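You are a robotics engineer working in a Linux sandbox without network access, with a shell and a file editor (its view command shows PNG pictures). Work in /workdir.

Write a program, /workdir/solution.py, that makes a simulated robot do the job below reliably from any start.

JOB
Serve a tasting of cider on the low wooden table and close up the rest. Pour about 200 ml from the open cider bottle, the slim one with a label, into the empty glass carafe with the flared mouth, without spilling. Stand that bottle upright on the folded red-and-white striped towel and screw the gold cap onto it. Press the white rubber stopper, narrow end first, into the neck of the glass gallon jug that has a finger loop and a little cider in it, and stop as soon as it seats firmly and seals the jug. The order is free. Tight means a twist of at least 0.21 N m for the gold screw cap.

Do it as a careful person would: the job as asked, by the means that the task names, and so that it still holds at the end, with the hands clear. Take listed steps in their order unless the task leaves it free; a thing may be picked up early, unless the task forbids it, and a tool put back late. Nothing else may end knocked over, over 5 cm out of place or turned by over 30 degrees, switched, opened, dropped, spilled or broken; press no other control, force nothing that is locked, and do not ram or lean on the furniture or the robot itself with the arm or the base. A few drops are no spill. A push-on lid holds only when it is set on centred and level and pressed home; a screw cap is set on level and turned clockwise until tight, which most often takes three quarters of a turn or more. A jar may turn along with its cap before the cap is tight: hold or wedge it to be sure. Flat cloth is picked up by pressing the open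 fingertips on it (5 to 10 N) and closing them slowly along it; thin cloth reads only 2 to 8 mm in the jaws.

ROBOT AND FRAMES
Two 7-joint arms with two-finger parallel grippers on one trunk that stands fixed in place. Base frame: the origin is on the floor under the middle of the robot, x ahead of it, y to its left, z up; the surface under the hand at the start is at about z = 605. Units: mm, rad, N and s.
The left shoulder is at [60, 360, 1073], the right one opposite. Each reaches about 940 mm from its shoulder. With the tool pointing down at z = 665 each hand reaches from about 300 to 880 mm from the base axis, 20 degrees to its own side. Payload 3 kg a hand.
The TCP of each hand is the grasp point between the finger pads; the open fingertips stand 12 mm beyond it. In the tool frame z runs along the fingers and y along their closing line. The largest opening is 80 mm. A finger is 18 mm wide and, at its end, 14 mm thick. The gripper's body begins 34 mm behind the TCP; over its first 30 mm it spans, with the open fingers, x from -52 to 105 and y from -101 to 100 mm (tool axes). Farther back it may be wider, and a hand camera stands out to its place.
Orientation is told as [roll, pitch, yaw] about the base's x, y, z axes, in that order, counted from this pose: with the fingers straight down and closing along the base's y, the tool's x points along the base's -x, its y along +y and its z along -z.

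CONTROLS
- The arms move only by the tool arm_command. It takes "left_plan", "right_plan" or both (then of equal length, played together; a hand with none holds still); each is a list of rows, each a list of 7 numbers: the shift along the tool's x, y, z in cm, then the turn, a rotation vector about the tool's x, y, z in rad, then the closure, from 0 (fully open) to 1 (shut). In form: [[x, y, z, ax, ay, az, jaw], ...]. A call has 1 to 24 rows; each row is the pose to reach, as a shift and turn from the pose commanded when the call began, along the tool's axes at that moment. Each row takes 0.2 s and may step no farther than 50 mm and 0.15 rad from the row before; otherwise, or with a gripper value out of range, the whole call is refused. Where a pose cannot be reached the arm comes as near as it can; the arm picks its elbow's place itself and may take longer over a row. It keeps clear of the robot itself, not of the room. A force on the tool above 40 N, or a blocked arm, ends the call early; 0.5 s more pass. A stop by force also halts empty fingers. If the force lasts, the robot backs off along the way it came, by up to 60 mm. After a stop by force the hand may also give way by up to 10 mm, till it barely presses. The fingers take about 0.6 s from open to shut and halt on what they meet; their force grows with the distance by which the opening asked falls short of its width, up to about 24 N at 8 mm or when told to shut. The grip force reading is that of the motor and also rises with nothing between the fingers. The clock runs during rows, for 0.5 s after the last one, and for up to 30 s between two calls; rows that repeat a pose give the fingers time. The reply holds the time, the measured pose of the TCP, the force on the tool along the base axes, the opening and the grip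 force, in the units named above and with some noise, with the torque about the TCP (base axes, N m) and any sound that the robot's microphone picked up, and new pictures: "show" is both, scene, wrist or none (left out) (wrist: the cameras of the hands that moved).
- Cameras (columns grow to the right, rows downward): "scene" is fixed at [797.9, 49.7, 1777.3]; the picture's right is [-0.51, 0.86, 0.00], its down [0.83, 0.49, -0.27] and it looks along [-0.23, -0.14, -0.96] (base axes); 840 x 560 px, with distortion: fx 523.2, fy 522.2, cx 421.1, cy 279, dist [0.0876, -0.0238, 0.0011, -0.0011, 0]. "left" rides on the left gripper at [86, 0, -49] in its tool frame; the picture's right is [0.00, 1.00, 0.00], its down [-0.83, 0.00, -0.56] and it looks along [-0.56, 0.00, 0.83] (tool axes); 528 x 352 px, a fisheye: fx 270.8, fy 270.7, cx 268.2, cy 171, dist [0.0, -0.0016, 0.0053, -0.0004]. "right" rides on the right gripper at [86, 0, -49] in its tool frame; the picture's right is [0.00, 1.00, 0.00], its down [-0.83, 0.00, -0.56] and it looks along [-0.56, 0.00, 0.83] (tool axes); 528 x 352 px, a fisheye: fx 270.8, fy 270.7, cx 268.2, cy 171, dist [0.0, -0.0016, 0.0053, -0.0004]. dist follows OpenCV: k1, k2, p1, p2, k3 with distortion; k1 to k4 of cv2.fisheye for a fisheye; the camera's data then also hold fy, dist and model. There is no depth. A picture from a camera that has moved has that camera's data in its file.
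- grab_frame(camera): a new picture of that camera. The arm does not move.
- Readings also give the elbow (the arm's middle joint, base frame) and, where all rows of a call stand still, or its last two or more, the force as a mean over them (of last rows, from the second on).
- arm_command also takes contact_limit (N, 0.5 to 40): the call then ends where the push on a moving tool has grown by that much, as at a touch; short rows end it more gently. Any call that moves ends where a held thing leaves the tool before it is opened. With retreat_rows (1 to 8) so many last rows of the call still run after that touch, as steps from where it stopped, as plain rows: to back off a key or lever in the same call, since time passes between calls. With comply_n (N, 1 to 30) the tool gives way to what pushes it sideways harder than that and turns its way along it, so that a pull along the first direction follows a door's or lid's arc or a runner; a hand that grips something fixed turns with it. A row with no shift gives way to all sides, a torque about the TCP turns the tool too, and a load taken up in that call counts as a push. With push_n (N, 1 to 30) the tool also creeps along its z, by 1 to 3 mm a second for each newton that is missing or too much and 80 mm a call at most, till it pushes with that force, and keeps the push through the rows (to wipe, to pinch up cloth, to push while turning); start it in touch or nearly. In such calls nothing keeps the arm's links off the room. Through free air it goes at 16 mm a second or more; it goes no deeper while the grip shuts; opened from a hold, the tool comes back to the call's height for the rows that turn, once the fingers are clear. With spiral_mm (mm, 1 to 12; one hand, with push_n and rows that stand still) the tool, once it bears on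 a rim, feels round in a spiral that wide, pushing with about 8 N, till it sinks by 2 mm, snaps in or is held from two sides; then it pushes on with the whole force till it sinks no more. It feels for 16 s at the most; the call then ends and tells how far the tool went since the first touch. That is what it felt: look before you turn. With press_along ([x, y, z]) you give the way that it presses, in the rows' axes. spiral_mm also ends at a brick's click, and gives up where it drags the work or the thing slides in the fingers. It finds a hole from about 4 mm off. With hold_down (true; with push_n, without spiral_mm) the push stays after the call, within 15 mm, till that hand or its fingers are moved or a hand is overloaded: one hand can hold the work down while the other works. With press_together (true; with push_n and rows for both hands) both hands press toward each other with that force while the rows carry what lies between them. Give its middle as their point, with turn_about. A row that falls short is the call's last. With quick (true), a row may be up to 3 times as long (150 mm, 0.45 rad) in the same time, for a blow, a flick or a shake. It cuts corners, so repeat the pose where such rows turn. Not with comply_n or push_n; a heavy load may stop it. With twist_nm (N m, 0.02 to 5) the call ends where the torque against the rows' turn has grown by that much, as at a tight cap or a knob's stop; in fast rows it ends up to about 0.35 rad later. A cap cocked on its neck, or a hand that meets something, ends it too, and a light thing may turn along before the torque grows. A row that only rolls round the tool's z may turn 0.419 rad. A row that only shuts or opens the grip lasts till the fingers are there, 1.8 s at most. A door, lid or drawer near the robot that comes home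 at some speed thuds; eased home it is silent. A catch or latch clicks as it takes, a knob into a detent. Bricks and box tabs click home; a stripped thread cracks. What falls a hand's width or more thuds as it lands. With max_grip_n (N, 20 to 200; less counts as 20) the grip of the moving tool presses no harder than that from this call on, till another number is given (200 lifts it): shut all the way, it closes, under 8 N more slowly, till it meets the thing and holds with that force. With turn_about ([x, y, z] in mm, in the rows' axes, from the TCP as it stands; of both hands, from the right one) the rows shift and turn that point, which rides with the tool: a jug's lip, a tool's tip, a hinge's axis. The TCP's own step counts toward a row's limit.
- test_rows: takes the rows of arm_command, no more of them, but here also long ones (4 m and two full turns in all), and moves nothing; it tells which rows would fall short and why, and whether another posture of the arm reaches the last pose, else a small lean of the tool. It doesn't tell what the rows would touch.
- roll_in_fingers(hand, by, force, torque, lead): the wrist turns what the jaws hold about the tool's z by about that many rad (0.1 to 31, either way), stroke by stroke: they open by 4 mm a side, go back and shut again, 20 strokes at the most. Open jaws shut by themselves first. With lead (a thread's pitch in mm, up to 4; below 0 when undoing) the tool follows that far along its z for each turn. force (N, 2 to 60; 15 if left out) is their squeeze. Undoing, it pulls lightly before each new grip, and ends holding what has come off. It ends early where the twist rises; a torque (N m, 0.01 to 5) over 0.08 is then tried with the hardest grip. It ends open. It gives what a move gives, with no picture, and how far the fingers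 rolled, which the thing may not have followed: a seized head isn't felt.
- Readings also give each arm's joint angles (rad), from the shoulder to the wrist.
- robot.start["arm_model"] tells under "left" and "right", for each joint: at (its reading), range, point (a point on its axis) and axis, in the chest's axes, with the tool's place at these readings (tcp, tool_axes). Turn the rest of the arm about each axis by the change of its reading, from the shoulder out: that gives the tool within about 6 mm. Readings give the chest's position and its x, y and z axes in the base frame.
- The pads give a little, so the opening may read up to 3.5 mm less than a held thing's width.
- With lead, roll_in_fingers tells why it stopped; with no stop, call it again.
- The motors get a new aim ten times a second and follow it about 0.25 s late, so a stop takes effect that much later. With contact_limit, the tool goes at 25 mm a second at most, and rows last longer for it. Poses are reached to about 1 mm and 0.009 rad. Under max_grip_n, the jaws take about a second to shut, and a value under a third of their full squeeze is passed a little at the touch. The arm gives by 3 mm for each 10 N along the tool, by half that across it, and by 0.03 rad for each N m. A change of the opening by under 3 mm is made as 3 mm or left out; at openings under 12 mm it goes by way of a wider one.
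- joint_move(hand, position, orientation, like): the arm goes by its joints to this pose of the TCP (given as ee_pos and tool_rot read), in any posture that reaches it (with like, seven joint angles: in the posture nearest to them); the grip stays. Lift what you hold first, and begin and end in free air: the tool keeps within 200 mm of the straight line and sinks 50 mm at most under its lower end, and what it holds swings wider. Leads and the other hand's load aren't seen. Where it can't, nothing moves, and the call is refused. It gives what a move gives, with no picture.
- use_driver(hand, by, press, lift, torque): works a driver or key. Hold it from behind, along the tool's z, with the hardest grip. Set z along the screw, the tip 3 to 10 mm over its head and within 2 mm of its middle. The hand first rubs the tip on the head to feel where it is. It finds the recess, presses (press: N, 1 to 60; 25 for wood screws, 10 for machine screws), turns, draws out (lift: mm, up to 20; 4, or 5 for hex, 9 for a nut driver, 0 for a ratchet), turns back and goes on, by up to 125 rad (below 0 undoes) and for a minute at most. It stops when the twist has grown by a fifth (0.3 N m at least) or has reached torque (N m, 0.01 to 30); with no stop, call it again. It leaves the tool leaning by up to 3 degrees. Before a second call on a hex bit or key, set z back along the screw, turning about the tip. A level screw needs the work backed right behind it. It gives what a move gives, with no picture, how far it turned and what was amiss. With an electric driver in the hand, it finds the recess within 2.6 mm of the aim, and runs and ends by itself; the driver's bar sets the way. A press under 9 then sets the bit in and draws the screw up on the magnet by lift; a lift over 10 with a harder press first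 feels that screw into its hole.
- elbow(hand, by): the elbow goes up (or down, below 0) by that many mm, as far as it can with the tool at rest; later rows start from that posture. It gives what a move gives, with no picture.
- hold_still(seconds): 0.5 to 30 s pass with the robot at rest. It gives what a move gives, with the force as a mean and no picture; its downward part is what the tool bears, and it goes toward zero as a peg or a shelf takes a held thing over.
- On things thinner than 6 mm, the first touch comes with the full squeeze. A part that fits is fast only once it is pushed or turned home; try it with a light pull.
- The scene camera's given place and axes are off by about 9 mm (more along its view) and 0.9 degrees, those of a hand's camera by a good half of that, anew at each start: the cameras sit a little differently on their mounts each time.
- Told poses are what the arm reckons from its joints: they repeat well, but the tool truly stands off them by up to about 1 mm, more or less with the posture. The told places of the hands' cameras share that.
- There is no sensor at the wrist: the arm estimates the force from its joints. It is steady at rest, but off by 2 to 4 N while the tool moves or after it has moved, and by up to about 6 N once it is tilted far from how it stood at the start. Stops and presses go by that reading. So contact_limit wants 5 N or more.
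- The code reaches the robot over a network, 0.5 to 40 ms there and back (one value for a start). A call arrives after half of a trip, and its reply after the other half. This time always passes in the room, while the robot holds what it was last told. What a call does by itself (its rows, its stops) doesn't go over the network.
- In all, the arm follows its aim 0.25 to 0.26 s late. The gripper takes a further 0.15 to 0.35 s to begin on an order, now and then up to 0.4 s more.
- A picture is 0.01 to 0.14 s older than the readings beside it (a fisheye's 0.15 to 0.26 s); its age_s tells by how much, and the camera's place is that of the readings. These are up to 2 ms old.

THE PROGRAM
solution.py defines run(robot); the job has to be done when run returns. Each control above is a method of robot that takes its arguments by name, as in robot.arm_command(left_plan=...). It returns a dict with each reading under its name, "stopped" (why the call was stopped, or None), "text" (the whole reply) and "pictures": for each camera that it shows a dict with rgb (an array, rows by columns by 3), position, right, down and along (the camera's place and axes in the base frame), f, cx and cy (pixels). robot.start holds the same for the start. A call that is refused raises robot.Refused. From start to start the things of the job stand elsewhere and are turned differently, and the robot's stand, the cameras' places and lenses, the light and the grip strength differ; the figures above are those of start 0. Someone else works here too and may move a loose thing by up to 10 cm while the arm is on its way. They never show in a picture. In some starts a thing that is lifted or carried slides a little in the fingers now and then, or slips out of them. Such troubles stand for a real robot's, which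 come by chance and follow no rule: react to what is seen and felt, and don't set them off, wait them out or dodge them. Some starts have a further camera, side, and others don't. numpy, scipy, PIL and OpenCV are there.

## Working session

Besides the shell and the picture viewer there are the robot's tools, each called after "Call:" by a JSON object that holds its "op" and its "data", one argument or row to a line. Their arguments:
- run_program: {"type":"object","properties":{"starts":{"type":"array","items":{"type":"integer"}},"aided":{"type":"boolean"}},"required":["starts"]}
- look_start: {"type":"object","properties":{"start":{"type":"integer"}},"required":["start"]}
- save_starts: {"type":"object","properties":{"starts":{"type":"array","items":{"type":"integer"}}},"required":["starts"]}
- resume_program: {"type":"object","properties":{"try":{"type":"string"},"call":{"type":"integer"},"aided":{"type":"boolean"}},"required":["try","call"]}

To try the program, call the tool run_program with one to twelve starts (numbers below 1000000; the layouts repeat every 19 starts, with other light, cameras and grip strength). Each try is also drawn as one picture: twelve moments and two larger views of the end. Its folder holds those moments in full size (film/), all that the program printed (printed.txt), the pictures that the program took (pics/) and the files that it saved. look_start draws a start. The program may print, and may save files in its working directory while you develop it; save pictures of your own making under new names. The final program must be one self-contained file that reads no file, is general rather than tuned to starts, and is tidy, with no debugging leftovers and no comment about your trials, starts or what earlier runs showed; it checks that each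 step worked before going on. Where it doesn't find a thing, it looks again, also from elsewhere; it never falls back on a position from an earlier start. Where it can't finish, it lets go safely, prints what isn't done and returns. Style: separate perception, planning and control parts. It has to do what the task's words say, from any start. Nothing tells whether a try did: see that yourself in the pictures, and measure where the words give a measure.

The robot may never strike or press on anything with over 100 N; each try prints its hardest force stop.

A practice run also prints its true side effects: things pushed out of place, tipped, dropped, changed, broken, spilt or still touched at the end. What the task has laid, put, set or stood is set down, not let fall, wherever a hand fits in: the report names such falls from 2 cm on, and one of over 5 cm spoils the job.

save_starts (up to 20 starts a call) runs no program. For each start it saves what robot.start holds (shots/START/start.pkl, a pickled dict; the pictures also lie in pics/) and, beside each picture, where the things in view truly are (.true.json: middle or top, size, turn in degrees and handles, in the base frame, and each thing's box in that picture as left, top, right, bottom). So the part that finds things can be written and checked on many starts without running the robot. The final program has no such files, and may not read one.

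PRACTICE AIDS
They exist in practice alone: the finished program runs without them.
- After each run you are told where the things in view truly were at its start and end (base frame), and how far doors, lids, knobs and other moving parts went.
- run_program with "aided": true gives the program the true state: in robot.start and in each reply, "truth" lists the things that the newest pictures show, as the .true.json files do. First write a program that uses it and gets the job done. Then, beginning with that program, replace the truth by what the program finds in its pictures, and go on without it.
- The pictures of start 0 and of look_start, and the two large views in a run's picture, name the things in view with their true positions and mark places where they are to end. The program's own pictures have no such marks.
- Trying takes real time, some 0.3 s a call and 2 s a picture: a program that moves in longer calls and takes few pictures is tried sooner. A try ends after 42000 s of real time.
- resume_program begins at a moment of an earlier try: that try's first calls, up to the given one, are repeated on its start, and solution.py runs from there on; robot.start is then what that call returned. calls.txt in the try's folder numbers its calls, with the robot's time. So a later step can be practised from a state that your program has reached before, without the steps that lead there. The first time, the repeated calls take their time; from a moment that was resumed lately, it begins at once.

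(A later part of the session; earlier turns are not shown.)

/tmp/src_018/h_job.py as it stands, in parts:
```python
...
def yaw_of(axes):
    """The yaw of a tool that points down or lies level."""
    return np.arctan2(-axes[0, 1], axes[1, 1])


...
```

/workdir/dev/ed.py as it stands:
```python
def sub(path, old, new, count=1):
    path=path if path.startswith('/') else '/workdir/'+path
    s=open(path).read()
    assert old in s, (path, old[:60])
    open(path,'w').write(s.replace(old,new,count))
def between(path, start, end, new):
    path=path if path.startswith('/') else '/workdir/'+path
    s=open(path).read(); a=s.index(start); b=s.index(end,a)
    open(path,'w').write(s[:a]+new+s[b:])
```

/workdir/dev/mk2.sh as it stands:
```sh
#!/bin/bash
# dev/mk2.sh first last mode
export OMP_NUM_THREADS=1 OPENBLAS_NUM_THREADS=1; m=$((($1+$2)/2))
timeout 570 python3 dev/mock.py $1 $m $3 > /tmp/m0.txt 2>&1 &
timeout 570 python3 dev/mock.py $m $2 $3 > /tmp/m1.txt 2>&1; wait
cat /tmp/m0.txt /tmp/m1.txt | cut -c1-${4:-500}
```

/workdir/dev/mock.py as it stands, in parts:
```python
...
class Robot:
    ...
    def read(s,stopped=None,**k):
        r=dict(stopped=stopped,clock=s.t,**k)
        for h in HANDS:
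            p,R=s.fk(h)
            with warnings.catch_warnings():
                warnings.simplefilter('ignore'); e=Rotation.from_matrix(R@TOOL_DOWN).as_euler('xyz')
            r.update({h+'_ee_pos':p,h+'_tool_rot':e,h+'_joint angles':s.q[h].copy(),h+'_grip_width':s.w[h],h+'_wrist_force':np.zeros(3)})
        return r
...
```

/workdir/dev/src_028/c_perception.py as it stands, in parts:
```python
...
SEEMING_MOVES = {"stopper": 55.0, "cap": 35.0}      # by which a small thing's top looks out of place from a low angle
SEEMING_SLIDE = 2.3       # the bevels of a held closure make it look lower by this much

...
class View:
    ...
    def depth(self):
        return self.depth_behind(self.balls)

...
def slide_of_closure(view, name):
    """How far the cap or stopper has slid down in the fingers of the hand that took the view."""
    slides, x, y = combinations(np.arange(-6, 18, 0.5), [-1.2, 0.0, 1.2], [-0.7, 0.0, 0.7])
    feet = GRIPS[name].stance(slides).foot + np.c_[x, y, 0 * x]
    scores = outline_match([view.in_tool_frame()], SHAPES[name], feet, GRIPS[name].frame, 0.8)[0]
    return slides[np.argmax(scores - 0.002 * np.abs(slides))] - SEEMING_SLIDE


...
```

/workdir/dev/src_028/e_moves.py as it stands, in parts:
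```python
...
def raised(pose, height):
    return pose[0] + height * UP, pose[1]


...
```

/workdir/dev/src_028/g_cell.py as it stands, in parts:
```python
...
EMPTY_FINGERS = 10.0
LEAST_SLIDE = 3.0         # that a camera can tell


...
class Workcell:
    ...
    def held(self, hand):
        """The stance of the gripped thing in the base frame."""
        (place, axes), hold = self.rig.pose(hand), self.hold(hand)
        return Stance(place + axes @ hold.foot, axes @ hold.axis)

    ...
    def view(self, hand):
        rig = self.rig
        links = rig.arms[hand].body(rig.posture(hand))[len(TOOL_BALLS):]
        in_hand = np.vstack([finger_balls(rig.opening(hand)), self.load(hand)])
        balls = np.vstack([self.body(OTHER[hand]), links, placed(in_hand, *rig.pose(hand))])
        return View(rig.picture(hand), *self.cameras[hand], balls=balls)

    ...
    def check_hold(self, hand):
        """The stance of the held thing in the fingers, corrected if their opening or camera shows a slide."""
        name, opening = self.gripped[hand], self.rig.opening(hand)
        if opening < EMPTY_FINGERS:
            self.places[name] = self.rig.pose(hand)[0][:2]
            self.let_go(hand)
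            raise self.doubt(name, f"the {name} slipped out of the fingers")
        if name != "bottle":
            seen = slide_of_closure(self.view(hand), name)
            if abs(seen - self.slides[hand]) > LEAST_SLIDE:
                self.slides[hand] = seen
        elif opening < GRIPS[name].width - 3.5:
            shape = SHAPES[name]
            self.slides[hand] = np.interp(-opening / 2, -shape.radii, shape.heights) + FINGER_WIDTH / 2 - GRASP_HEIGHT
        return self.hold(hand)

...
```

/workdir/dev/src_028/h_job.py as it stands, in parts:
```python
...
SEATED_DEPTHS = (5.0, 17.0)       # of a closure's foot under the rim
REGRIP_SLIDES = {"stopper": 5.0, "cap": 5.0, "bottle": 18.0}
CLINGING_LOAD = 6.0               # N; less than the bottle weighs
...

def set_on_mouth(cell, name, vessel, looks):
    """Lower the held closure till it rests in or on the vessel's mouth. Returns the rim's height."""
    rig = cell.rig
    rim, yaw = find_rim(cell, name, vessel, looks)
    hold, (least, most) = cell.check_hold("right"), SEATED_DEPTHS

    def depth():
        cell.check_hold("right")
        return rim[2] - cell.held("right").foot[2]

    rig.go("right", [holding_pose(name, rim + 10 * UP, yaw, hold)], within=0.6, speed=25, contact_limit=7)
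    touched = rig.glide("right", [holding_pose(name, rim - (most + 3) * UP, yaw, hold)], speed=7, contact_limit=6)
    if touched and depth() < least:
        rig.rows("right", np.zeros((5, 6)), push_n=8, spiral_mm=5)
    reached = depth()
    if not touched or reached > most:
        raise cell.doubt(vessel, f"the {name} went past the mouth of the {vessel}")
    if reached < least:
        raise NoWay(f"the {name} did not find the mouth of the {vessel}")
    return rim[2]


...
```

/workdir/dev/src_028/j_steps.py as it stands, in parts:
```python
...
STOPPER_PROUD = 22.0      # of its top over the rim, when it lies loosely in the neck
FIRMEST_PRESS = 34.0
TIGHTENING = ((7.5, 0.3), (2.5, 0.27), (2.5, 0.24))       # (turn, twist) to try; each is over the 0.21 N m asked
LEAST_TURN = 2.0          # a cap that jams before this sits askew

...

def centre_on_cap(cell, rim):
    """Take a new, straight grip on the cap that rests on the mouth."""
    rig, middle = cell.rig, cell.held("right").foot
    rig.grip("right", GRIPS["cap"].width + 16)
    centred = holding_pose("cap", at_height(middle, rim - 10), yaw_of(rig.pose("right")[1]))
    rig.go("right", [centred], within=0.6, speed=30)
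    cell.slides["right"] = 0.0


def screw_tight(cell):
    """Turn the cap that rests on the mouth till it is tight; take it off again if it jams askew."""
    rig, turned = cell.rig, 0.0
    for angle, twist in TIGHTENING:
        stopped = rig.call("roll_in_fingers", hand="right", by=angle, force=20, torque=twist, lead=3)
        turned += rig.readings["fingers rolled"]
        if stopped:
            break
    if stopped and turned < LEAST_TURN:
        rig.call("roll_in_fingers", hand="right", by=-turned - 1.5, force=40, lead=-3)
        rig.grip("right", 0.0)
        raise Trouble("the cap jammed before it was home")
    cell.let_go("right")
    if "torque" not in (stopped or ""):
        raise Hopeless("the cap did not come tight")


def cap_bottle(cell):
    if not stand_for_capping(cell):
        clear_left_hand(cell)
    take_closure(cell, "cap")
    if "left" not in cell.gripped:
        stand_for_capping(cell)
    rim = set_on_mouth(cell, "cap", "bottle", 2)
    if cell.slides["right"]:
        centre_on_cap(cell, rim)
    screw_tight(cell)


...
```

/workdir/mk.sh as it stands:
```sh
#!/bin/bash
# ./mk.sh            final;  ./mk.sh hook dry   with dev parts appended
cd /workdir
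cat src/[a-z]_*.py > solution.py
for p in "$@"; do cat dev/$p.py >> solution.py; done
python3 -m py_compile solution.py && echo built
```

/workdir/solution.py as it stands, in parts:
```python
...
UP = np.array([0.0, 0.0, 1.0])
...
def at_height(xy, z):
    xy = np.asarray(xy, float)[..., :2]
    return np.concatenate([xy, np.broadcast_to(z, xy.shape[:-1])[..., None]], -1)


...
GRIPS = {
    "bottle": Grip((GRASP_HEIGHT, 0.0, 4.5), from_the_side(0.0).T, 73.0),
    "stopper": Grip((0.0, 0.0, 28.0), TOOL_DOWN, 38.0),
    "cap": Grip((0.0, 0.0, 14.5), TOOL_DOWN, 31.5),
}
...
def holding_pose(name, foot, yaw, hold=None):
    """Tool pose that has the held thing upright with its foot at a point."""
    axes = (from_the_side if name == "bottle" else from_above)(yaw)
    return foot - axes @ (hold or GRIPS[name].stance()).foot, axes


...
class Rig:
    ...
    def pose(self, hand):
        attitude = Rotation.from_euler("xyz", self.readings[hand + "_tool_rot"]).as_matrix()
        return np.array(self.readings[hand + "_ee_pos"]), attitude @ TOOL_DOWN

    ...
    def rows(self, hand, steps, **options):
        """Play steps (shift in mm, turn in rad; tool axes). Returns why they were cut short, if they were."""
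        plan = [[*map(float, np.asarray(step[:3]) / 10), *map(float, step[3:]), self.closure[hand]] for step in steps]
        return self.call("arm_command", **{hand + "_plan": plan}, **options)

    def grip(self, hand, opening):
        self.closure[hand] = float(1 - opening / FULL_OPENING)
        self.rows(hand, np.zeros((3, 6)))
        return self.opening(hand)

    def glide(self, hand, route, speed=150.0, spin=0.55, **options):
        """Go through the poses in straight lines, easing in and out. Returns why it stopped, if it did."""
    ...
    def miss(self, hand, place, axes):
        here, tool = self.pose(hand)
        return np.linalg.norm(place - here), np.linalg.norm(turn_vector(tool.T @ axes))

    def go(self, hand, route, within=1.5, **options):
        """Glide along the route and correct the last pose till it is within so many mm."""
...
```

View /workdir/pics/z11.png

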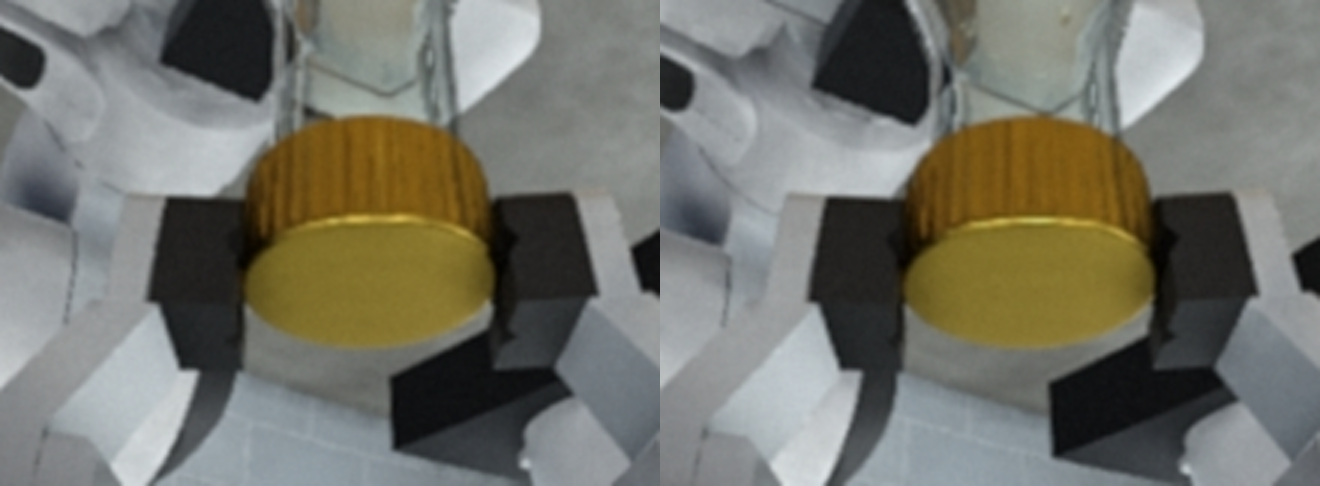

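```bash
cd /workdir && grep -l centre_on_cap runs/*/printed.txt; grep -h "glide<set_on_mouth<stopper_jug\|arm_command set_on_mouth<stopper" runs/02[67]*/printed.txt | sed -E 's/.*arm_command ([a-z_<]+) .*\[([^]]*)\] \{\}/\1 \2/'; python3 - <<'EOF'
exec(open('/workdir/dev/ed.py').read())
sub('src/c_perception.py','SEEMING_SLIDE = 2.3 ','SEEMING_SLIDE = 1.3 ')
sub('src/g_cell.py','''            seen = slide_of_closure(self.view(hand), name)
            if abs(seen - self.slides[hand]) > LEAST_SLIDE:
                self.slides[hand] = seen
''','''            self.slides[hand] = slide_of_closure(self.view(hand), name)
''')
sub('src/g_cell.py','''LEAST_SLIDE = 3.0         # that a camera can tell
''','')
sub('src/h_job.py','''REGRIP_SLIDES =''','''LEAST_SLIDE = 3.0                 # that is worth making up for
REGRIP_SLIDES =''')
sub('src/h_job.py','''def set_on_mouth(cell, name, vessel, looks):
''','''def feel_for_mouth(rig):
    """Feel around with a closure that bears on a rim; come back if nothing is felt. Returns how far it sank."""
    place, axes = rig.pose("right")
    felt = rig.rows("right", np.zeros((5, 6)), push_n=8, spiral_mm=5)
    sunk = place[2] - rig.pose("right")[0][2]
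    if not felt:
        rig.glide("right", [(place - sunk * UP, axes)], speed=10)
    return sunk


def set_on_mouth(cell, name, vessel, looks):
''')
sub('src/h_job.py','''    if touched and depth() < least:
        rig.rows("right", np.zeros((5, 6)), push_n=8, spiral_mm=5)
    reached = depth()
''','''    reached = depth()
    if touched and reached < least:
        reached = max(feel_for_mouth(rig), depth())
''')
between('src/j_steps.py','def centre_on_cap','def screw_tight','''def centre_on_cap(cell, rim):
    """Take a new, full grip on the cap that rests on the mouth, if it has slid in the fingers."""
    rig, middle = cell.rig, cell.held("right").foot
    centred = holding_pose("cap", at_height(middle, rim - CAP_DEPTH), yaw_of(rig.pose("right")[1]))
    if rig.miss("right", *centred)[0] > LEAST_SLIDE:
        rig.grip("right", GRIPS["cap"].width + 16)
        rig.go("right", [centred], within=0.6, speed=30)
        cell.slides["right"] = 0.0


''')
sub('src/j_steps.py','''    rim = set_on_mouth(cell, "cap", "bottle", 2)
    if cell.slides["right"]:
        centre_on_cap(cell, rim)
''','''    rim = set_on_mouth(cell, "cap", "bottle", 2)
    centre_on_cap(cell, rim)
''')
sub('src/j_steps.py','''FIRMEST_PRESS = 34.0
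''','''FIRMEST_PRESS = 34.0
CAP_DEPTH = 10.0          # of its foot under the rim, when it rests on the thread
''')
EOF
cat dev/ed.py; ./mk.sh; diff dev/solution_028.py solution.py
```

```text
runs/019_start104/printed.txt
runs/019_start106/printed.txt
runs/019_start108/printed.txt
runs/019_start110/printed.txt
glide<set_on_mouth<stopper_jug  503.5 -256.6  931.1
glide<set_on_mouth<stopper_jug  440.8 -334.1  926.5
glide<set_on_mouth<stopper_jug  614.8 -291.5  926.1
glide<set_on_mouth<stopper_jug  503.5 -257.1  925.8
glide<set_on_mouth<stopper_jug  666.3 -248.   938.3
set_on_mouth<stopper_jug  668.8 -244.4  926.6
glide<set_on_mouth<stopper_jug  547.  -111.9  925.9
glide<set_on_mouth<stopper_jug  550.4 -263.6  926.3
glide<set_on_mouth<stopper_jug  498.1 -324.2  925.8
glide<set_on_mouth<stopper_jug  656.7 -215.1  926.1
glide<set_on_mouth<stopper_jug  558.6 -287.2  926.2
glide<set_on_mouth<stopper_jug  627.2 -306.3  925.6
glide<set_on_mouth<stopper_jug  656.7 -215.5  926.4
glide<set_on_mouth<stopper_jug  626.4 -306.2  931. 
def sub(path, old, new, count=1):
    path=path if path.startswith('/') else '/workdir/'+path
    s=open(path).read()
    assert old in s, (path, old[:60])
    open(path,'w').write(s.replace(old,new,count))
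def between(path, start, end, new):
    path=path if path.startswith('/') else '/workdir/'+path
    s=open(path).read(); a=s.index(start); b=s.index(end,a)
    open(path,'w').write(s[:a]+new+s[b:])
built
232c232
< SEEMING_SLIDE = 2.3       # the bevels of a held closure make it look lower by this much
---
> SEEMING_SLIDE = 1.3       # the bevels of a held closure make it look lower by this much
1220d1219
< LEAST_SLIDE = 3.0         # that a camera can tell
1458,1460c1457
<             seen = slide_of_closure(self.view(hand), name)
<             if abs(seen - self.slides[hand]) > LEAST_SLIDE:
<                 self.slides[hand] = seen
---
>             self.slides[hand] = slide_of_closure(self.view(hand), name)
1478a1476
> LEAST_SLIDE = 3.0                 # that is worth making up for
1576a1575,1584
> def feel_for_mouth(rig):
>     """Feel around with a closure that bears on a rim; come back if nothing is felt. Returns how far it sank."""
>     place, axes = rig.pose("right")
>     felt = rig.rows("right", np.zeros((5, 6)), push_n=8, spiral_mm=5)
>     sunk = place[2] - rig.pose("right")[0][2]
>     if not felt:
>         rig.glide("right", [(place - sunk * UP, axes)], speed=10)
>     return sunk
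> 
> 
1589,1590d1596
<     if touched and depth() < least:
<         rig.rows("right", np.zeros((5, 6)), push_n=8, spiral_mm=5)
1591a1598,1599
>     if touched and reached < least:
>         reached = max(feel_for_mouth(rig), depth())
1854a1863
> CAP_DEPTH = 10.0          # of its foot under the rim, when it rests on the thread
1931c1940
<     """Take a new, straight grip on the cap that rests on the mouth."""
---
>     """Take a new, full grip on the cap that rests on the mouth, if it has slid in the fingers."""
1933,1936c1942,1946
<     rig.grip("right", GRIPS["cap"].width + 16)
<     centred = holding_pose("cap", at_height(middle, rim - 10), yaw_of(rig.pose("right")[1]))
<     rig.go("right", [centred], within=0.6, speed=30)
<     cell.slides["right"] = 0.0
---
>     centred = holding_pose("cap", at_height(middle, rim - CAP_DEPTH), yaw_of(rig.pose("right")[1]))
>     if rig.miss("right", *centred)[0] > LEAST_SLIDE:
>         rig.grip("right", GRIPS["cap"].width + 16)
>         rig.go("right", [centred], within=0.6, speed=30)
>         cell.slides["right"] = 0.0
1963,1964c1973
<     if cell.slides["right"]:
<         centre_on_cap(cell, rim)
---
>     centre_on_cap(cell, rim)
```

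```bash
cd /workdir && cat > dev/shallow.py <<'EOF'

_gc=grip_closure
def grip_closure(cell,name,grasp,leeway):
    if name=='cap' and cell.lean is None and int(cell.rig.robot.start['pictures']['scene']['position'][0]*10)%3==0 and not CTX.get('shallow'):
        CTX['shallow']=1; say('DEV shallow grip'); grasp=raised(grasp,4.0)
    return _gc(cell,name,grasp,leeway)
EOF
dev/mk2.sh 0 6 "" ; ./mk.sh hook dry shallow
```

```text
built
```

Call:
{"op": "run_program", "data": {
  "starts": [200,300,210,211,212,213,214,215,216,217,218,219],
  "aided": true
}}

```text
start 200: the program ran to its end; ended at 352 s after 230 calls; force stops 0; side effects: none; picture: runs/030_start200/film.png
truly, at the start (base frame, mm): dry cider bottle middle [468.0, 199.0, 745.0], turned -60.0 degrees; carafe middle [572.0, 57.0, 730.0], turned 96.0 degrees; folded tea towel middle [786.0, 260.0, 613.0], turned 78.0 degrees; gallon jug with bung middle [614.0, -291.0, 757.0], turned -117.0 degrees
truly, at the end (base frame, mm): dry cider bottle middle [782.0, 262.0, 758.0], turned -19.0 degrees; carafe middle [572.0, 57.0, 730.0], turned 96.0 degrees; folded tea towel middle [786.0, 260.0, 611.0], turned 78.0 degrees; gallon jug with bung middle [614.0, -291.0, 757.0], turned -117.0 degrees; rubber bung middle [614.0, -291.0, 914.0], turned 51.0 degrees; gold screw cap middle [782.0, 262.0, 893.0], turned -74.0 degrees
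e torque asked for HEARD None [513.  224.3 735.6] [515.1 221.4 886.4] {'fingers rolled': 4.73, 'strokes': 5}
[ 315.9 #202] screw_tight  cpu 0.0
[ 315.9 #202] cap_bottle  cpu 4.4
[ 315.9 #203] TRUE cap [515. 222. 883.] -> [514. 222. 880.] tilt 0 [872.0, 888.0] tcp [513. 224. 736.] [515. 221. 886.] view<check_hold<regroup
[ 315.9 #203] take_bottle  cpu 0.0
[ 323.9 #208] TRUE cap [514. 222. 880.] -> [515. 222. 929.] tilt 0 [921.0, 938.0] tcp [513. 224. 785.] [ 557. -345. 1123.] view<check_hold<lift<lift_off<ready_to_carry
[ 323.9 #209] bottle_slide -1.0 cpu 0.0
[ 324.9 #211] plan_standing (6, array([26.95]), array([0.48])) cpu 0.0
[ 328.7 #213] TRUE cap [515. 222. 929.] -> [782. 262. 947.] tilt 0 [939.0, 955.0] tcp [781. 264. 802.] [ 558. -345. 1123.] view<check_hold<carry_bottle<stand_on_towel
[ 329.7 #215] confirm ('towel', array([786., 260.]), np.float32(0.62)) cpu 0.1
[ 336.0 #217] arm_command glide<lower<lower_bottle<stand_on_towel STOP stopped in row 8 (left hand): the force on the tool changed by as much as was asked; the c HEARD None [781.  264.3 752.1] [ 557.4 -344.7 1123.1] {}
[ 337.2 #218] arm_command glide<lower<lower_bottle<stand_on_towel STOP stopped in row 4 (left hand): the force on the tool changed by as much as was asked; the c HEARD None [781.  264.5 752. ] [ 557.4 -344.7 1123.1] {}
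[ 337.2 #218] lower (True, array([781. , 264.5, 752. ])) cpu 0.0
[ 337.2 #219] TRUE cap [782. 262. 947.] -> [782. 262. 897.] tilt 0 [889.0, 905.0] tcp [781. 264. 752.] [ 557. -345. 1123.] view<check_hold<lower_bottle<stand_on_towel
[ 337.2 #219] lower_bottle  cpu 0.0
[ 338.6 #220] leave [781.4 265.  754. ] [0.9 5.3 2.1] 80.0
[ 340.9 #221] leave [774.6 278.5 740.9] [2.4 2.2 0.6] 80.0
[ 342.4 #222] leave [775.9 279.3 762.1] [ 2.   1.3 -1.2] 80.0
[ 344.1 #223] leave [760.7 320.9 772.1] [1.8 1.  1.7] 80.0
[ 346.6 #224] leave [760.9 320.6 999.9] [ 1.6  1.8 -0.1] 80.0
[ 346.6 #224] leave_bottle  cpu 0.0
[ 352.0 #229] TRUE bottle [782. 262. 762.] -> [782. 262. 758.] tilt 0 [618.0, 898.0] tcp [ 557.  345. 1124.] [ 557. -345. 1123.] view<review<stand_on_towel
[ 352.0 #229] TRUE cap [782. 262. 897.] -> [782. 262. 893.] tilt 0 [885.0, 901.0] tcp [ 557.  345. 1124.] [ 557. -345. 1123.] view<review<stand_on_towel
[ 352.0 #230] confirm ('bottle', array([781.63, 262.04]), np.float64(0.98)) cpu 0.0
[ 352.0 #230] confirm ('towel', array([782., 256.]), np.float32(0.77)) cpu 0.1
[ 352.0 #230] stand_on_towel  cpu 1.0
[ 352.0 #230] empty_hands  cpu 0.0
[ 352.0 #230] END peak MB 376

start 300: the program ran to its end; ended at 342 s after 227 calls; force stops 0; side effects: none; picture: runs/030_start300/film.png
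truly, at the start (base frame, mm): dry cider bottle middle [583.0, 283.0, 745.0], turned -61.0 degrees; carafe middle [601.0, -10.0, 730.0], turned 4.0 degrees; folded tea towel middle [808.0, 172.0, 613.0], turned -35.0 degrees; gallon jug with bung middle [497.0, -324.0, 757.0], turned -104.0 degrees
truly, at the end (base frame, mm): dry cider bottle middle [805.0, 170.0, 758.0], turned -33.0 degrees; carafe middle [601.0, -10.0, 730.0], turned 4.0 degrees; folded tea towel middle [808.0, 172.0, 611.0], turned -35.0 degrees; gallon jug with bung middle [497.0, -324.0, 757.0], turned -104.0 degrees; rubber bung middle [497.0, -324.0, 914.0], turned 49.0 degrees; gold screw cap middle [805.0, 170.0, 893.0], turned 126.0 degrees
the torque asked for HEARD None [514.5 135.3 735. ] [515.1 133.3 886.5] {'fingers rolled': 4.643, 'strokes': 4}
[ 308.0 #200] screw_tight  cpu 0.0
[ 308.0 #200] cap_bottle  cpu 4.2
[ 308.0 #201] TRUE cap [516. 133. 883.] -> [516. 133. 880.] tilt 0 [872.0, 888.0] tcp [514. 135. 735.] [515. 133. 886.] view<check_hold<regroup
[ 308.0 #201] take_bottle  cpu 0.0
[ 313.2 #205] TRUE cap [516. 133. 880.] -> [516. 133. 930.] tilt 0 [922.0, 938.0] tcp [515. 136. 785.] [ 557. -345. 1124.] view<check_hold<lift<lift_off<ready_to_carry
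[ 313.2 #206] bottle_slide -1.0 cpu 0.0
[ 314.3 #208] plan_standing (6, array([27.74]), array([0.51])) cpu 0.0
[ 318.2 #210] TRUE cap [516. 133. 930.] -> [806. 170. 947.] tilt 0 [939.0, 955.0] tcp [803. 172. 801.] [ 557. -345. 1124.] view<check_hold<carry_bottle<stand_on_towel
[ 319.2 #212] confirm ('towel', array([806., 168.]), np.float32(0.97)) cpu 0.1
[ 325.4 #214] arm_command glide<lower<lower_bottle<stand_on_towel STOP stopped in row 8 (left hand): the force on the tool changed by as much as was asked; the c HEARD None [803.9 171.4 751.8] [ 557.2 -345.2 1123.7] {}
[ 326.6 #215] arm_command glide<lower<lower_bottle<stand_on_towel STOP stopped in row 4 (left hand): the force on the tool changed by as much as was asked; the c HEARD None [803.9 171.6 751.6] [ 557.2 -345.2 1123.7] {}
[ 326.6 #215] lower (True, array([803.9, 171.6, 751.6])) cpu 0.0
[ 326.6 #216] TRUE cap [806. 170. 947.] -> [806. 169. 897.] tilt 0 [889.0, 905.0] tcp [804. 172. 752.] [ 557. -345. 1124.] view<check_hold<lower_bottle<stand_on_towel
[ 326.6 #216] lower_bottle  cpu 0.0
[ 328.2 #217] leave [803.8 172.  751.6] [2.  2.1 2.7] 80.0
[ 330.5 #218] leave [795.7 184.6 742.3] [ 1.7 -0.2  3. ] 80.0
[ 332.0 #219] leave [795.6 186.3 761.9] [1.2 1.3 1. ] 80.0
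[ 333.7 #220] leave [774.  223.2 771.9] [3.  1.3 1.2] 80.0
[ 336.2 #221] leave [773.7 223.2 999.7] [1.  2.8 1.7] 80.0
[ 336.2 #221] leave_bottle  cpu 0.0
[ 341.8 #226] TRUE bottle [806. 170. 762.] -> [805. 170. 758.] tilt 0 [618.0, 898.0] tcp [ 557.  345. 1124.] [ 557. -345. 1124.] view<review<stand_on_towel
[ 341.8 #226] TRUE cap [806. 169. 897.] -> [805. 170. 893.] tilt 0 [885.0, 901.0] tcp [ 557.  345. 1124.] [ 557. -345. 1124.] view<review<stand_on_towel
[ 341.8 #227] confirm ('bottle', array([801.29, 169.44]), np.float64(0.82)) cpu 0.0
[ 341.8 #227] confirm ('towel', array([806., 168.]), np.float32(0.97)) cpu 0.1
[ 341.8 #227] stand_on_towel  cpu 0.8
[ 341.8 #227] empty_hands  cpu 0.0
[ 341.8 #227] END peak MB 376

start 210: the program ran to its end; ended at 347 s after 222 calls; force stops 0; side effects: none; picture: runs/030_start210/film.png
truly, at the start (base frame, mm): dry cider bottle middle [569.0, -49.0, 745.0], turned -141.0 degrees; carafe middle [734.0, -54.0, 730.0], turned -167.0 degrees; folded tea towel middle [737.0, 258.0, 613.0], turned 96.0 degrees; gallon jug with bung middle [441.0, -334.0, 757.0], turned 56.0 degrees
truly, at the end (base frame, mm): dry cider bottle middle [733.0, 257.0, 758.0], turned -131.0 degrees; carafe middle [734.0, -54.0, 730.0], turned -167.0 degrees; folded tea towel middle [737.0, 258.0, 611.0], turned 96.0 degrees; gallon jug with bung middle [441.0, -334.0, 757.0], turned 56.0 degrees; rubber bung middle [441.0, -334.0, 914.0], turned 70.0 degrees; gold screw cap middle [733.0, 257.0, 893.0], turned 70.0 degrees
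sked for HEARD None [557.7 134.6 735.9] [559.7 132.1 886.1] {'fingers rolled': 4.346, 'strokes': 5}
[ 312.9 #195] screw_tight  cpu 0.0
[ 312.9 #195] cap_bottle  cpu 3.6
[ 312.9 #196] TRUE cap [559. 132. 883.] -> [559. 132. 880.] tilt 0 [872.0, 888.0] tcp [558. 135. 736.] [560. 132. 886.] view<check_hold<regroup
[ 312.9 #196] take_bottle  cpu 0.0
[ 319.8 #201] TRUE cap [559. 132. 880.] -> [560. 132. 929.] tilt 0 [921.0, 937.0] tcp [558. 135. 785.] [ 558. -344. 1123.] view<check_hold<lift<lift_off<ready_to_carry
[ 319.8 #202] bottle_slide -1.0 cpu 0.0
[ 320.9 #204] plan_standing (7, array([25.22]), array([0.52])) cpu 0.0
[ 324.1 #206] TRUE cap [560. 132. 929.] -> [733. 257. 945.] tilt 0 [936.0, 953.0] tcp [733. 261. 800.] [ 558. -344. 1123.] view<check_hold<carry_bottle<stand_on_towel
[ 325.1 #208] confirm ('towel', array([738., 256.]), np.float32(0.67)) cpu 0.1
[ 331.2 #210] arm_command glide<lower<lower_bottle<stand_on_towel STOP stopped in row 7 (left hand): the force on the tool changed by as much as was asked; the c HEARD None [733.2 260.1 752.4] [ 557.5 -343.8 1123.3] {}
[ 332.5 #211] arm_command glide<lower<lower_bottle<stand_on_towel STOP stopped in row 4 (left hand): the force on the tool changed by as much as was asked; the c HEARD None [733.  260.  752.3] [ 557.4 -343.8 1123.4] {}
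[ 332.5 #211] lower (True, array([733. , 260. , 752.3])) cpu 0.0
[ 332.5 #212] TRUE cap [733. 257. 945.] -> [734. 257. 897.] tilt 0 [889.0, 905.0] tcp [733. 260. 752.] [ 557. -344. 1123.] view<check_hold<lower_bottle<stand_on_towel
[ 332.5 #212] lower_bottle  cpu 0.0
[ 334.2 #213] leave [733.  260.1 752.4] [ 2.9  0.1 -2. ] 80.0
[ 336.5 #214] leave [729.9 276.  743. ] [ 2.4 -0.6 -2.3] 80.0
[ 338.0 #215] leave [730.6 275.3 762.4] [ 2.6  1.  -2.2] 80.0
[ 339.8 #216] leave [721.6 319.3 772.2] [ 2.9 -0.1 -2. ] 80.0
[ 342.3 #217] leave [721.3 318.9 999.6] [ 2.5  0.5 -2.5] 80.0
[ 342.3 #217] leave_bottle  cpu 0.0
[ 346.7 #221] TRUE bottle [733. 257. 762.] -> [733. 257. 758.] tilt 0 [618.0, 898.0] tcp [ 557.  345. 1124.] [ 557. -344. 1123.] view<review<stand_on_towel
[ 346.7 #221] TRUE cap [734. 257. 897.] -> [733. 257. 893.] tilt 0 [885.0, 901.0] tcp [ 557.  345. 1124.] [ 557. -344. 1123.] view<review<stand_on_towel
[ 346.7 #222] confirm ('bottle', array([732.82, 255.78]), np.float64(0.97)) cpu 0.0
[ 346.7 #222] confirm ('towel', array([738., 252.]), np.float32(0.81)) cpu 0.1
[ 346.7 #222] stand_on_towel  cpu 1.0
[ 346.7 #222] empty_hands  cpu 0.0
[ 346.7 #222] END peak MB 377

start 211: the program ran to its end; ended at 395 s after 245 calls; force stops 0; side effects: none; picture: runs/030_start211/film.png
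truly, at the start (base frame, mm): dry cider bottle middle [483.0, 158.0, 745.0], turned -74.0 degrees; carafe middle [718.0, 41.0, 730.0], turned 93.0 degrees; folded tea towel middle [802.0, 236.0, 613.0], turned 172.0 degrees; gallon jug with bung middle [683.0, -247.0, 757.0], turned 39.0 degrees
truly, at the end (base frame, mm): dry cider bottle middle [797.0, 234.0, 758.0], turned -25.0 degrees; carafe middle [718.0, 41.0, 730.0], turned 93.0 degrees; folded tea towel middle [802.0, 236.0, 611.0], turned 172.0 degrees; gallon jug with bung middle [683.0, -247.0, 757.0], turned 39.0 degrees; rubber bung middle [683.0, -247.0, 914.0], turned 60.0 degrees; gold screw cap middle [797.0, 234.0, 893.0], turned 120.0 degrees
ed for HEARD None [561.7 135.6 735.2] [560.1 132.1 886.4] {'fingers rolled': 1.815, 'strokes': 3}
[ 357.9 #216] screw_tight  cpu 0.1
[ 357.9 #216] cap_bottle  cpu 5.0
[ 357.9 #217] TRUE cap [559. 133. 889.] -> [561. 133. 880.] tilt 0 [872.0, 888.0] tcp [562. 136. 735.] [560. 132. 886.] view<check_hold<regroup
[ 357.9 #217] take_bottle  cpu 0.0
[ 366.5 #223] TRUE cap [561. 133. 880.] -> [560. 132. 929.] tilt 0 [921.0, 938.0] tcp [561. 135. 784.] [ 558. -345. 1124.] view<check_hold<lift<lift_off<ready_to_carry
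[ 366.5 #224] bottle_slide 12.5 cpu 0.0
[ 367.6 #226] plan_standing (6, array([26.57]), array([0.53])) cpu 0.1
[ 371.3 #228] TRUE cap [560. 132. 929.] -> [798. 233. 947.] tilt 0 [939.0, 955.0] tcp [796. 236. 802.] [ 557. -345. 1124.] view<check_hold<carry_bottle<stand_on_towel
[ 372.3 #230] confirm ('towel', array([794., 220.]), np.float32(0.2)) cpu 0.1
[ 378.4 #232] arm_command glide<lower<lower_bottle<stand_on_towel STOP stopped in row 7 (left hand): the force on the tool changed by as much as was asked; the c HEARD None [796.4 236.4 751.8] [ 557.3 -345.  1123.4] {}
[ 379.7 #233] arm_command glide<lower<lower_bottle<stand_on_towel STOP stopped in row 4 (left hand): the force on the tool changed by as much as was asked; the c HEARD None [796.4 236.7 751.8] [ 557.3 -345.  1123.4] {}
[ 379.7 #233] lower (True, array([796.4, 236.7, 751.8])) cpu 0.0
[ 379.7 #234] TRUE cap [798. 233. 947.] -> [798. 234. 897.] tilt 0 [889.0, 905.0] tcp [796. 237. 752.] [ 557. -345. 1123.] view<check_hold<lower_bottle<stand_on_towel
[ 379.7 #234] lower_bottle  cpu 0.0
[ 381.3 #235] leave [796.3 236.9 751.9] [-2.9  2.8 -1. ] 79.9
[ 383.6 #236] leave [787.8 249.9 742.1] [-2.6  1.5 -0.8] 79.9
[ 385.1 #237] leave [788.5 250.7 762.2] [-2.4  2.1 -2.8] 79.9
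[ 386.8 #238] leave [766.6 289.2 772.2] [-2.8  2.8 -0.4] 79.9
[ 389.4 #239] leave [ 766.6  288.9 1000.1] [-0.9  1.7 -2.3] 79.9
[ 389.4 #239] leave_bottle  cpu 0.0
[ 394.9 #244] TRUE bottle [797. 234. 762.] -> [797. 234. 758.] tilt 0 [618.0, 898.0] tcp [ 557.  346. 1124.] [ 557. -345. 1124.] view<review<stand_on_towel
[ 394.9 #244] TRUE cap [798. 234. 897.] -> [797. 234. 893.] tilt 0 [885.0, 901.0] tcp [ 557.  346. 1124.] [ 557. -345. 1124.] view<review<stand_on_towel
[ 394.9 #245] confirm ('bottle', array([796.9 , 233.06]), np.float64(0.87)) cpu 0.0
[ 394.9 #245] confirm ('towel', array([798., 236.]), np.float32(0.66)) cpu 0.1
[ 394.9 #245] stand_on_towel  cpu 0.9
[ 394.9 #245] empty_hands  cpu 0.0
[ 394.9 #245] END peak MB 376

start 212: the program ran to its end; ended at 351 s after 224 calls; force stops 0; side effects: none; picture: runs/030_start212/film.png
truly, at the start (base frame, mm): dry cider bottle middle [610.0, 247.0, 745.0], turned -122.0 degrees; carafe middle [637.0, -90.0, 730.0], turned 177.0 degrees; folded tea towel middle [836.0, 193.0, 613.0], turned 57.0 degrees; gallon jug with bung middle [648.0, -347.0, 757.0], turned 166.0 degrees
truly, at the end (base frame, mm): dry cider bottle middle [834.0, 193.0, 758.0], turned -80.0 degrees; carafe middle [637.0, -90.0, 730.0], turned 177.0 degrees; folded tea towel middle [836.0, 193.0, 611.0], turned 57.0 degrees; gallon jug with bung middle [648.0, -347.0, 757.0], turned 166.0 degrees; rubber bung middle [648.0, -347.0, 914.0], turned 51.0 degrees; gold screw cap middle [834.0, 193.0, 893.0], turned 112.0 degrees
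e asked for HEARD None [557.  134.  734.6] [559.2 129.5 887. ] {'fingers rolled': 4.503, 'strokes': 5}
[ 315.2 #197] screw_tight  cpu 0.0
[ 315.2 #197] cap_bottle  cpu 4.0
[ 315.2 #198] TRUE cap [559. 131. 883.] -> [558. 131. 880.] tilt 0 [872.0, 888.0] tcp [557. 134. 735.] [559. 130. 887.] view<check_hold<regroup
[ 315.2 #198] take_bottle  cpu 0.0
[ 320.8 #202] TRUE cap [558. 131. 880.] -> [558. 131. 931.] tilt 0 [923.0, 939.0] tcp [557. 135. 785.] [ 557. -345. 1123.] view<check_hold<lift<lift_off<ready_to_carry
[ 320.8 #203] bottle_slide 0.5 cpu 0.0
[ 321.9 #205] plan_standing (5, array([27.27]), array([0.5])) cpu 0.1
[ 326.5 #207] TRUE cap [558. 131. 931.] -> [833. 193. 949.] tilt 0 [941.0, 957.0] tcp [831. 196. 803.] [ 557. -345. 1123.] view<check_hold<carry_bottle<stand_on_towel
[ 327.6 #209] confirm ('towel', array([834., 188.]), np.float32(0.57)) cpu 0.1
[ 334.0 #211] arm_command glide<lower<lower_bottle<stand_on_towel STOP stopped in row 9 (left hand): the force on the tool changed by as much as was asked; the c HEARD None [831.6 195.5 751.3] [ 557.2 -345.2 1123.3] {}
[ 335.2 #212] arm_command glide<lower<lower_bottle<stand_on_towel STOP stopped in row 4 (left hand): the force on the tool changed by as much as was asked; the c HEARD None [831.6 195.7 751.3] [ 557.3 -345.1 1123.3] {}
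[ 335.2 #212] lower (True, array([831.6, 195.7, 751.3])) cpu 0.0
[ 335.2 #213] TRUE cap [833. 193. 949.] -> [834. 193. 897.] tilt 0 [889.0, 905.0] tcp [832. 196. 751.] [ 557. -345. 1123.] view<check_hold<lower_bottle<stand_on_towel
[ 335.2 #213] lower_bottle  cpu 0.0
[ 337.4 #214] leave [831.5 195.5 750.4] [ 0.7 -2.7  0.6] 80.0
[ 339.7 #215] leave [821.7 207.9 742.3] [ 2.9 -4.4  1.5] 80.0
[ 341.2 #216] leave [821.4 208.4 761.5] [ 0.5 -3.8 -2.3] 80.0
[ 343.0 #217] leave [792.5 240.9 771.2] [ 1.9 -3.8 -0.1] 80.0
[ 345.5 #218] leave [792.6 240.1 999.3] [ 1.  -2.7 -3.1] 80.0
[ 345.5 #218] leave_bottle  cpu 0.0
[ 351.3 #223] TRUE bottle [834. 193. 762.] -> [834. 193. 758.] tilt 0 [618.0, 898.0] tcp [ 557.  345. 1123.] [ 557. -345. 1123.] view<review<stand_on_towel
[ 351.3 #223] TRUE cap [834. 193. 897.] -> [834. 193. 893.] tilt 0 [885.0, 901.0] tcp [ 557.  345. 1123.] [ 557. -345. 1123.] view<review<stand_on_towel
[ 351.3 #224] confirm ('bottle', array([832.08, 190.72]), np.float64(1.0)) cpu 0.0
[ 351.3 #224] confirm ('towel', array([830., 188.]), np.float32(0.75)) cpu 0.1
[ 351.3 #224] stand_on_towel  cpu 1.1
[ 351.3 #224] empty_hands  cpu 0.0
[ 351.3 #224] END peak MB 376

start 213: the program ran to its end; ended at 376 s after 252 calls; force stops 0; side effects: none; picture: runs/030_start213/film.png
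truly, at the start (base frame, mm): dry cider bottle middle [562.0, 260.0, 745.0], turned 91.0 degrees; carafe middle [654.0, -3.0, 730.0], turned -159.0 degrees; folded tea towel middle [842.0, 209.0, 613.0], turned -68.0 degrees; gallon jug with bung middle [685.0, -188.0, 757.0], turned 107.0 degrees
truly, at the end (base frame, mm): dry cider bottle middle [843.0, 207.0, 758.0], turned 142.0 degrees; carafe middle [654.0, -3.0, 730.0], turned -159.0 degrees; folded tea towel middle [842.0, 209.0, 611.0], turned -68.0 degrees; gallon jug with bung middle [685.0, -188.0, 757.0], turned 107.0 degrees; rubber bung middle [685.0, -188.0, 914.0], turned 61.0 degrees; gold screw cap middle [843.0, 207.0, 893.0], turned 127.0 degrees
RUE cap [559. 129. 930.] -> [839. 206. 943.] tilt 0 [935.0, 951.0] tcp [835. 211. 802.] [ 557. -344. 1124.] view<check_hold<carry_bottle<stand_on_towel
[ 331.7 #216] !! confirm the towel is not where it was
[ 331.7 #216] !! stand_on_towel the towel is not where it was
Starting afresh: the towel is not where it was.
[ 331.7 #217] plan_lookout (131, np.float64(40.504219634432644)) cpu 0.2
[ 339.0 #222] plan_lookout (125, np.float64(95.01091628937394)) cpu 0.2
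[ 343.3 #226] locate ('towel', array([842., 208.])) cpu 0.5
[ 343.3 #226] take_bottle  cpu 0.0
[ 351.0 #233] plan_standing (5, array([34.13]), array([0.49])) cpu 0.0
[ 352.1 #235] TRUE cap [839. 206. 943.] -> [843. 206. 943.] tilt 0 [935.0, 952.0] tcp [839. 210. 802.] [ 558. -345. 1124.] view<check_hold<carry_bottle<stand_on_towel
[ 353.1 #237] confirm ('towel', array([842., 184.]), np.float32(0.8)) cpu 0.1
[ 359.2 #239] arm_command glide<lower<lower_bottle<stand_on_towel STOP stopped in row 7 (left hand): the force on the tool changed by as much as was asked; the c HEARD None [839.2 210.2 755.2] [ 557.5 -345.5 1123.7] {}
[ 360.5 #240] arm_command glide<lower<lower_bottle<stand_on_towel STOP stopped in row 4 (left hand): the force on the tool changed by as much as was asked; the c HEARD None [839.1 210.6 755.1] [ 557.5 -345.4 1123.7] {}
[ 360.5 #240] lower (True, array([839.1, 210.6, 755.1])) cpu 0.0
[ 360.5 #241] TRUE cap [843. 206. 943.] -> [843. 207. 897.] tilt 0 [889.0, 905.0] tcp [839. 211. 755.] [ 558. -345. 1124.] view<check_hold<lower_bottle<stand_on_towel
[ 360.5 #241] lower_bottle  cpu 0.0
[ 362.0 #242] leave [839.  209.6 755.2] [-1.2  2.5 -1.7] 80.0
[ 364.4 #243] leave [826.9 221.8 745.8] [ 0.3 -0.6 -0.3] 80.0
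[ 365.9 #244] leave [826.5 220.8 764.9] [ 0.4  1.3 -3.1] 80.0
[ 367.7 #245] leave [793.3 248.6 775.7] [ 1.5  2.1 -1.9] 80.0
[ 370.2 #246] leave [793.1 249.  999.7] [-0.3  0.8 -4.5] 80.0
[ 370.2 #246] leave_bottle  cpu 0.0
[ 376.3 #251] TRUE bottle [843. 207. 762.] -> [843. 207. 758.] tilt 0 [618.0, 898.0] tcp [ 557.  345. 1124.] [ 557. -345. 1124.] view<review<stand_on_towel
[ 376.3 #251] TRUE cap [843. 207. 897.] -> [843. 207. 893.] tilt 0 [885.0, 901.0] tcp [ 557.  345. 1124.] [ 557. -345. 1124.] view<review<stand_on_towel
[ 376.3 #252] confirm ('bottle', array([842.57, 206.94]), np.float64(0.92)) cpu 0.0
[ 376.3 #252] confirm ('towel', array([842., 204.]), np.float32(0.99)) cpu 0.1
[ 376.3 #252] stand_on_towel  cpu 0.6
[ 376.3 #252] empty_hands  cpu 0.0
[ 376.3 #252] END peak MB 376

start 214: the program ran to its end; ended at 347 s after 232 calls; force stops 0; side effects: none; picture: runs/030_start214/film.png
truly, at the start (base frame, mm): dry cider bottle middle [370.0, 182.0, 745.0], turned 143.0 degrees; carafe middle [669.0, 16.0, 730.0], turned 153.0 degrees; folded tea towel middle [815.0, 231.0, 613.0], turned -107.0 degrees; gallon jug with bung middle [393.0, -252.0, 757.0], turned 42.0 degrees
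truly, at the end (base frame, mm): dry cider bottle middle [813.0, 234.0, 758.0], turned -148.0 degrees; carafe middle [669.0, 16.0, 730.0], turned 153.0 degrees; folded tea towel middle [815.0, 231.0, 611.0], turned -107.0 degrees; gallon jug with bung middle [393.0, -252.0, 757.0], turned 42.0 degrees; rubber bung middle [393.0, -252.0, 914.0], turned 60.0 degrees; gold screw cap middle [813.0, 234.0, 893.0], turned 134.0 degrees
 torque asked for HEARD None [560.6  89.9 737.2] [559.5  88.2 886.2] {'fingers rolled': 4.555, 'strokes': 4}
[ 311.4 #204] screw_tight  cpu 0.0
[ 311.4 #204] cap_bottle  cpu 5.2
[ 311.4 #205] TRUE cap [560.  88. 883.] -> [560.  88. 880.] tilt 0 [872.0, 888.0] tcp [561.  90. 737.] [560.  88. 886.] view<check_hold<regroup
[ 311.4 #205] take_bottle  cpu 0.0
[ 318.4 #210] TRUE cap [560.  88. 880.] -> [561.  88. 927.] tilt 0 [919.0, 936.0] tcp [561.  91. 784.] [ 557. -345. 1124.] view<check_hold<lift<lift_off<ready_to_carry
[ 318.4 #211] bottle_slide -1.0 cpu 0.0
[ 319.6 #213] plan_standing (6, array([26.15]), array([0.48])) cpu 0.1
[ 323.6 #215] TRUE cap [561.  88. 927.] -> [812. 234. 945.] tilt 0 [937.0, 953.0] tcp [812. 236. 802.] [ 558. -345. 1124.] view<check_hold<carry_bottle<stand_on_towel
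[ 324.6 #217] confirm ('towel', array([810., 232.]), np.float32(0.37)) cpu 0.1
[ 330.9 #219] arm_command glide<lower<lower_bottle<stand_on_towel STOP stopped in row 8 (left hand): the force on the tool changed by as much as was asked; the c HEARD None [812.1 235.4 753.5] [ 557.5 -345.2 1123.9] {}
[ 332.2 #220] arm_command glide<lower<lower_bottle<stand_on_towel STOP stopped in row 4 (left hand): the force on the tool changed by as much as was asked; the c HEARD None [811.9 235.6 753.6] [ 557.5 -345.2 1124. ] {}
[ 332.2 #220] lower (True, array([811.9, 235.6, 753.6])) cpu 0.0
[ 332.2 #221] TRUE cap [812. 234. 945.] -> [813. 233. 897.] tilt 0 [889.0, 905.0] tcp [812. 236. 754.] [ 558. -345. 1124.] view<check_hold<lower_bottle<stand_on_towel
[ 332.2 #221] lower_bottle  cpu 0.0
[ 333.8 #222] leave [811.9 235.7 753.7] [1.2 1.9 1.5] 80.1
[ 336.1 #223] leave [804.1 249.3 744.9] [1.3 0.5 2.1] 80.1
[ 337.6 #224] leave [804.  249.2 763.7] [ 2.   0.7 -0.4] 80.1
[ 339.4 #225] leave [781.2 287.7 773.8] [ 3.8 -0.9  1.1] 80.1
[ 341.9 #226] leave [781.3 288.5 999.2] [2.6 0.2 1. ] 80.1
[ 341.9 #226] leave_bottle  cpu 0.0
[ 347.4 #231] TRUE bottle [813. 233. 762.] -> [813. 234. 758.] tilt 0 [618.0, 898.0] tcp [ 557.  345. 1124.] [ 557. -345. 1124.] view<review<stand_on_towel
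[ 347.4 #231] TRUE cap [813. 233. 897.] -> [813. 234. 893.] tilt 0 [885.0, 901.0] tcp [ 557.  345. 1124.] [ 557. -345. 1124.] view<review<stand_on_towel
[ 347.4 #232] confirm ('bottle', array([812.13, 232.97]), np.float64(1.06)) cpu 0.0
[ 347.4 #232] confirm ('towel', array([810., 228.]), np.float32(0.87)) cpu 0.1
[ 347.4 #232] stand_on_towel  cpu 1.0
[ 347.4 #232] empty_hands  cpu 0.0
[ 347.4 #232] END peak MB 375

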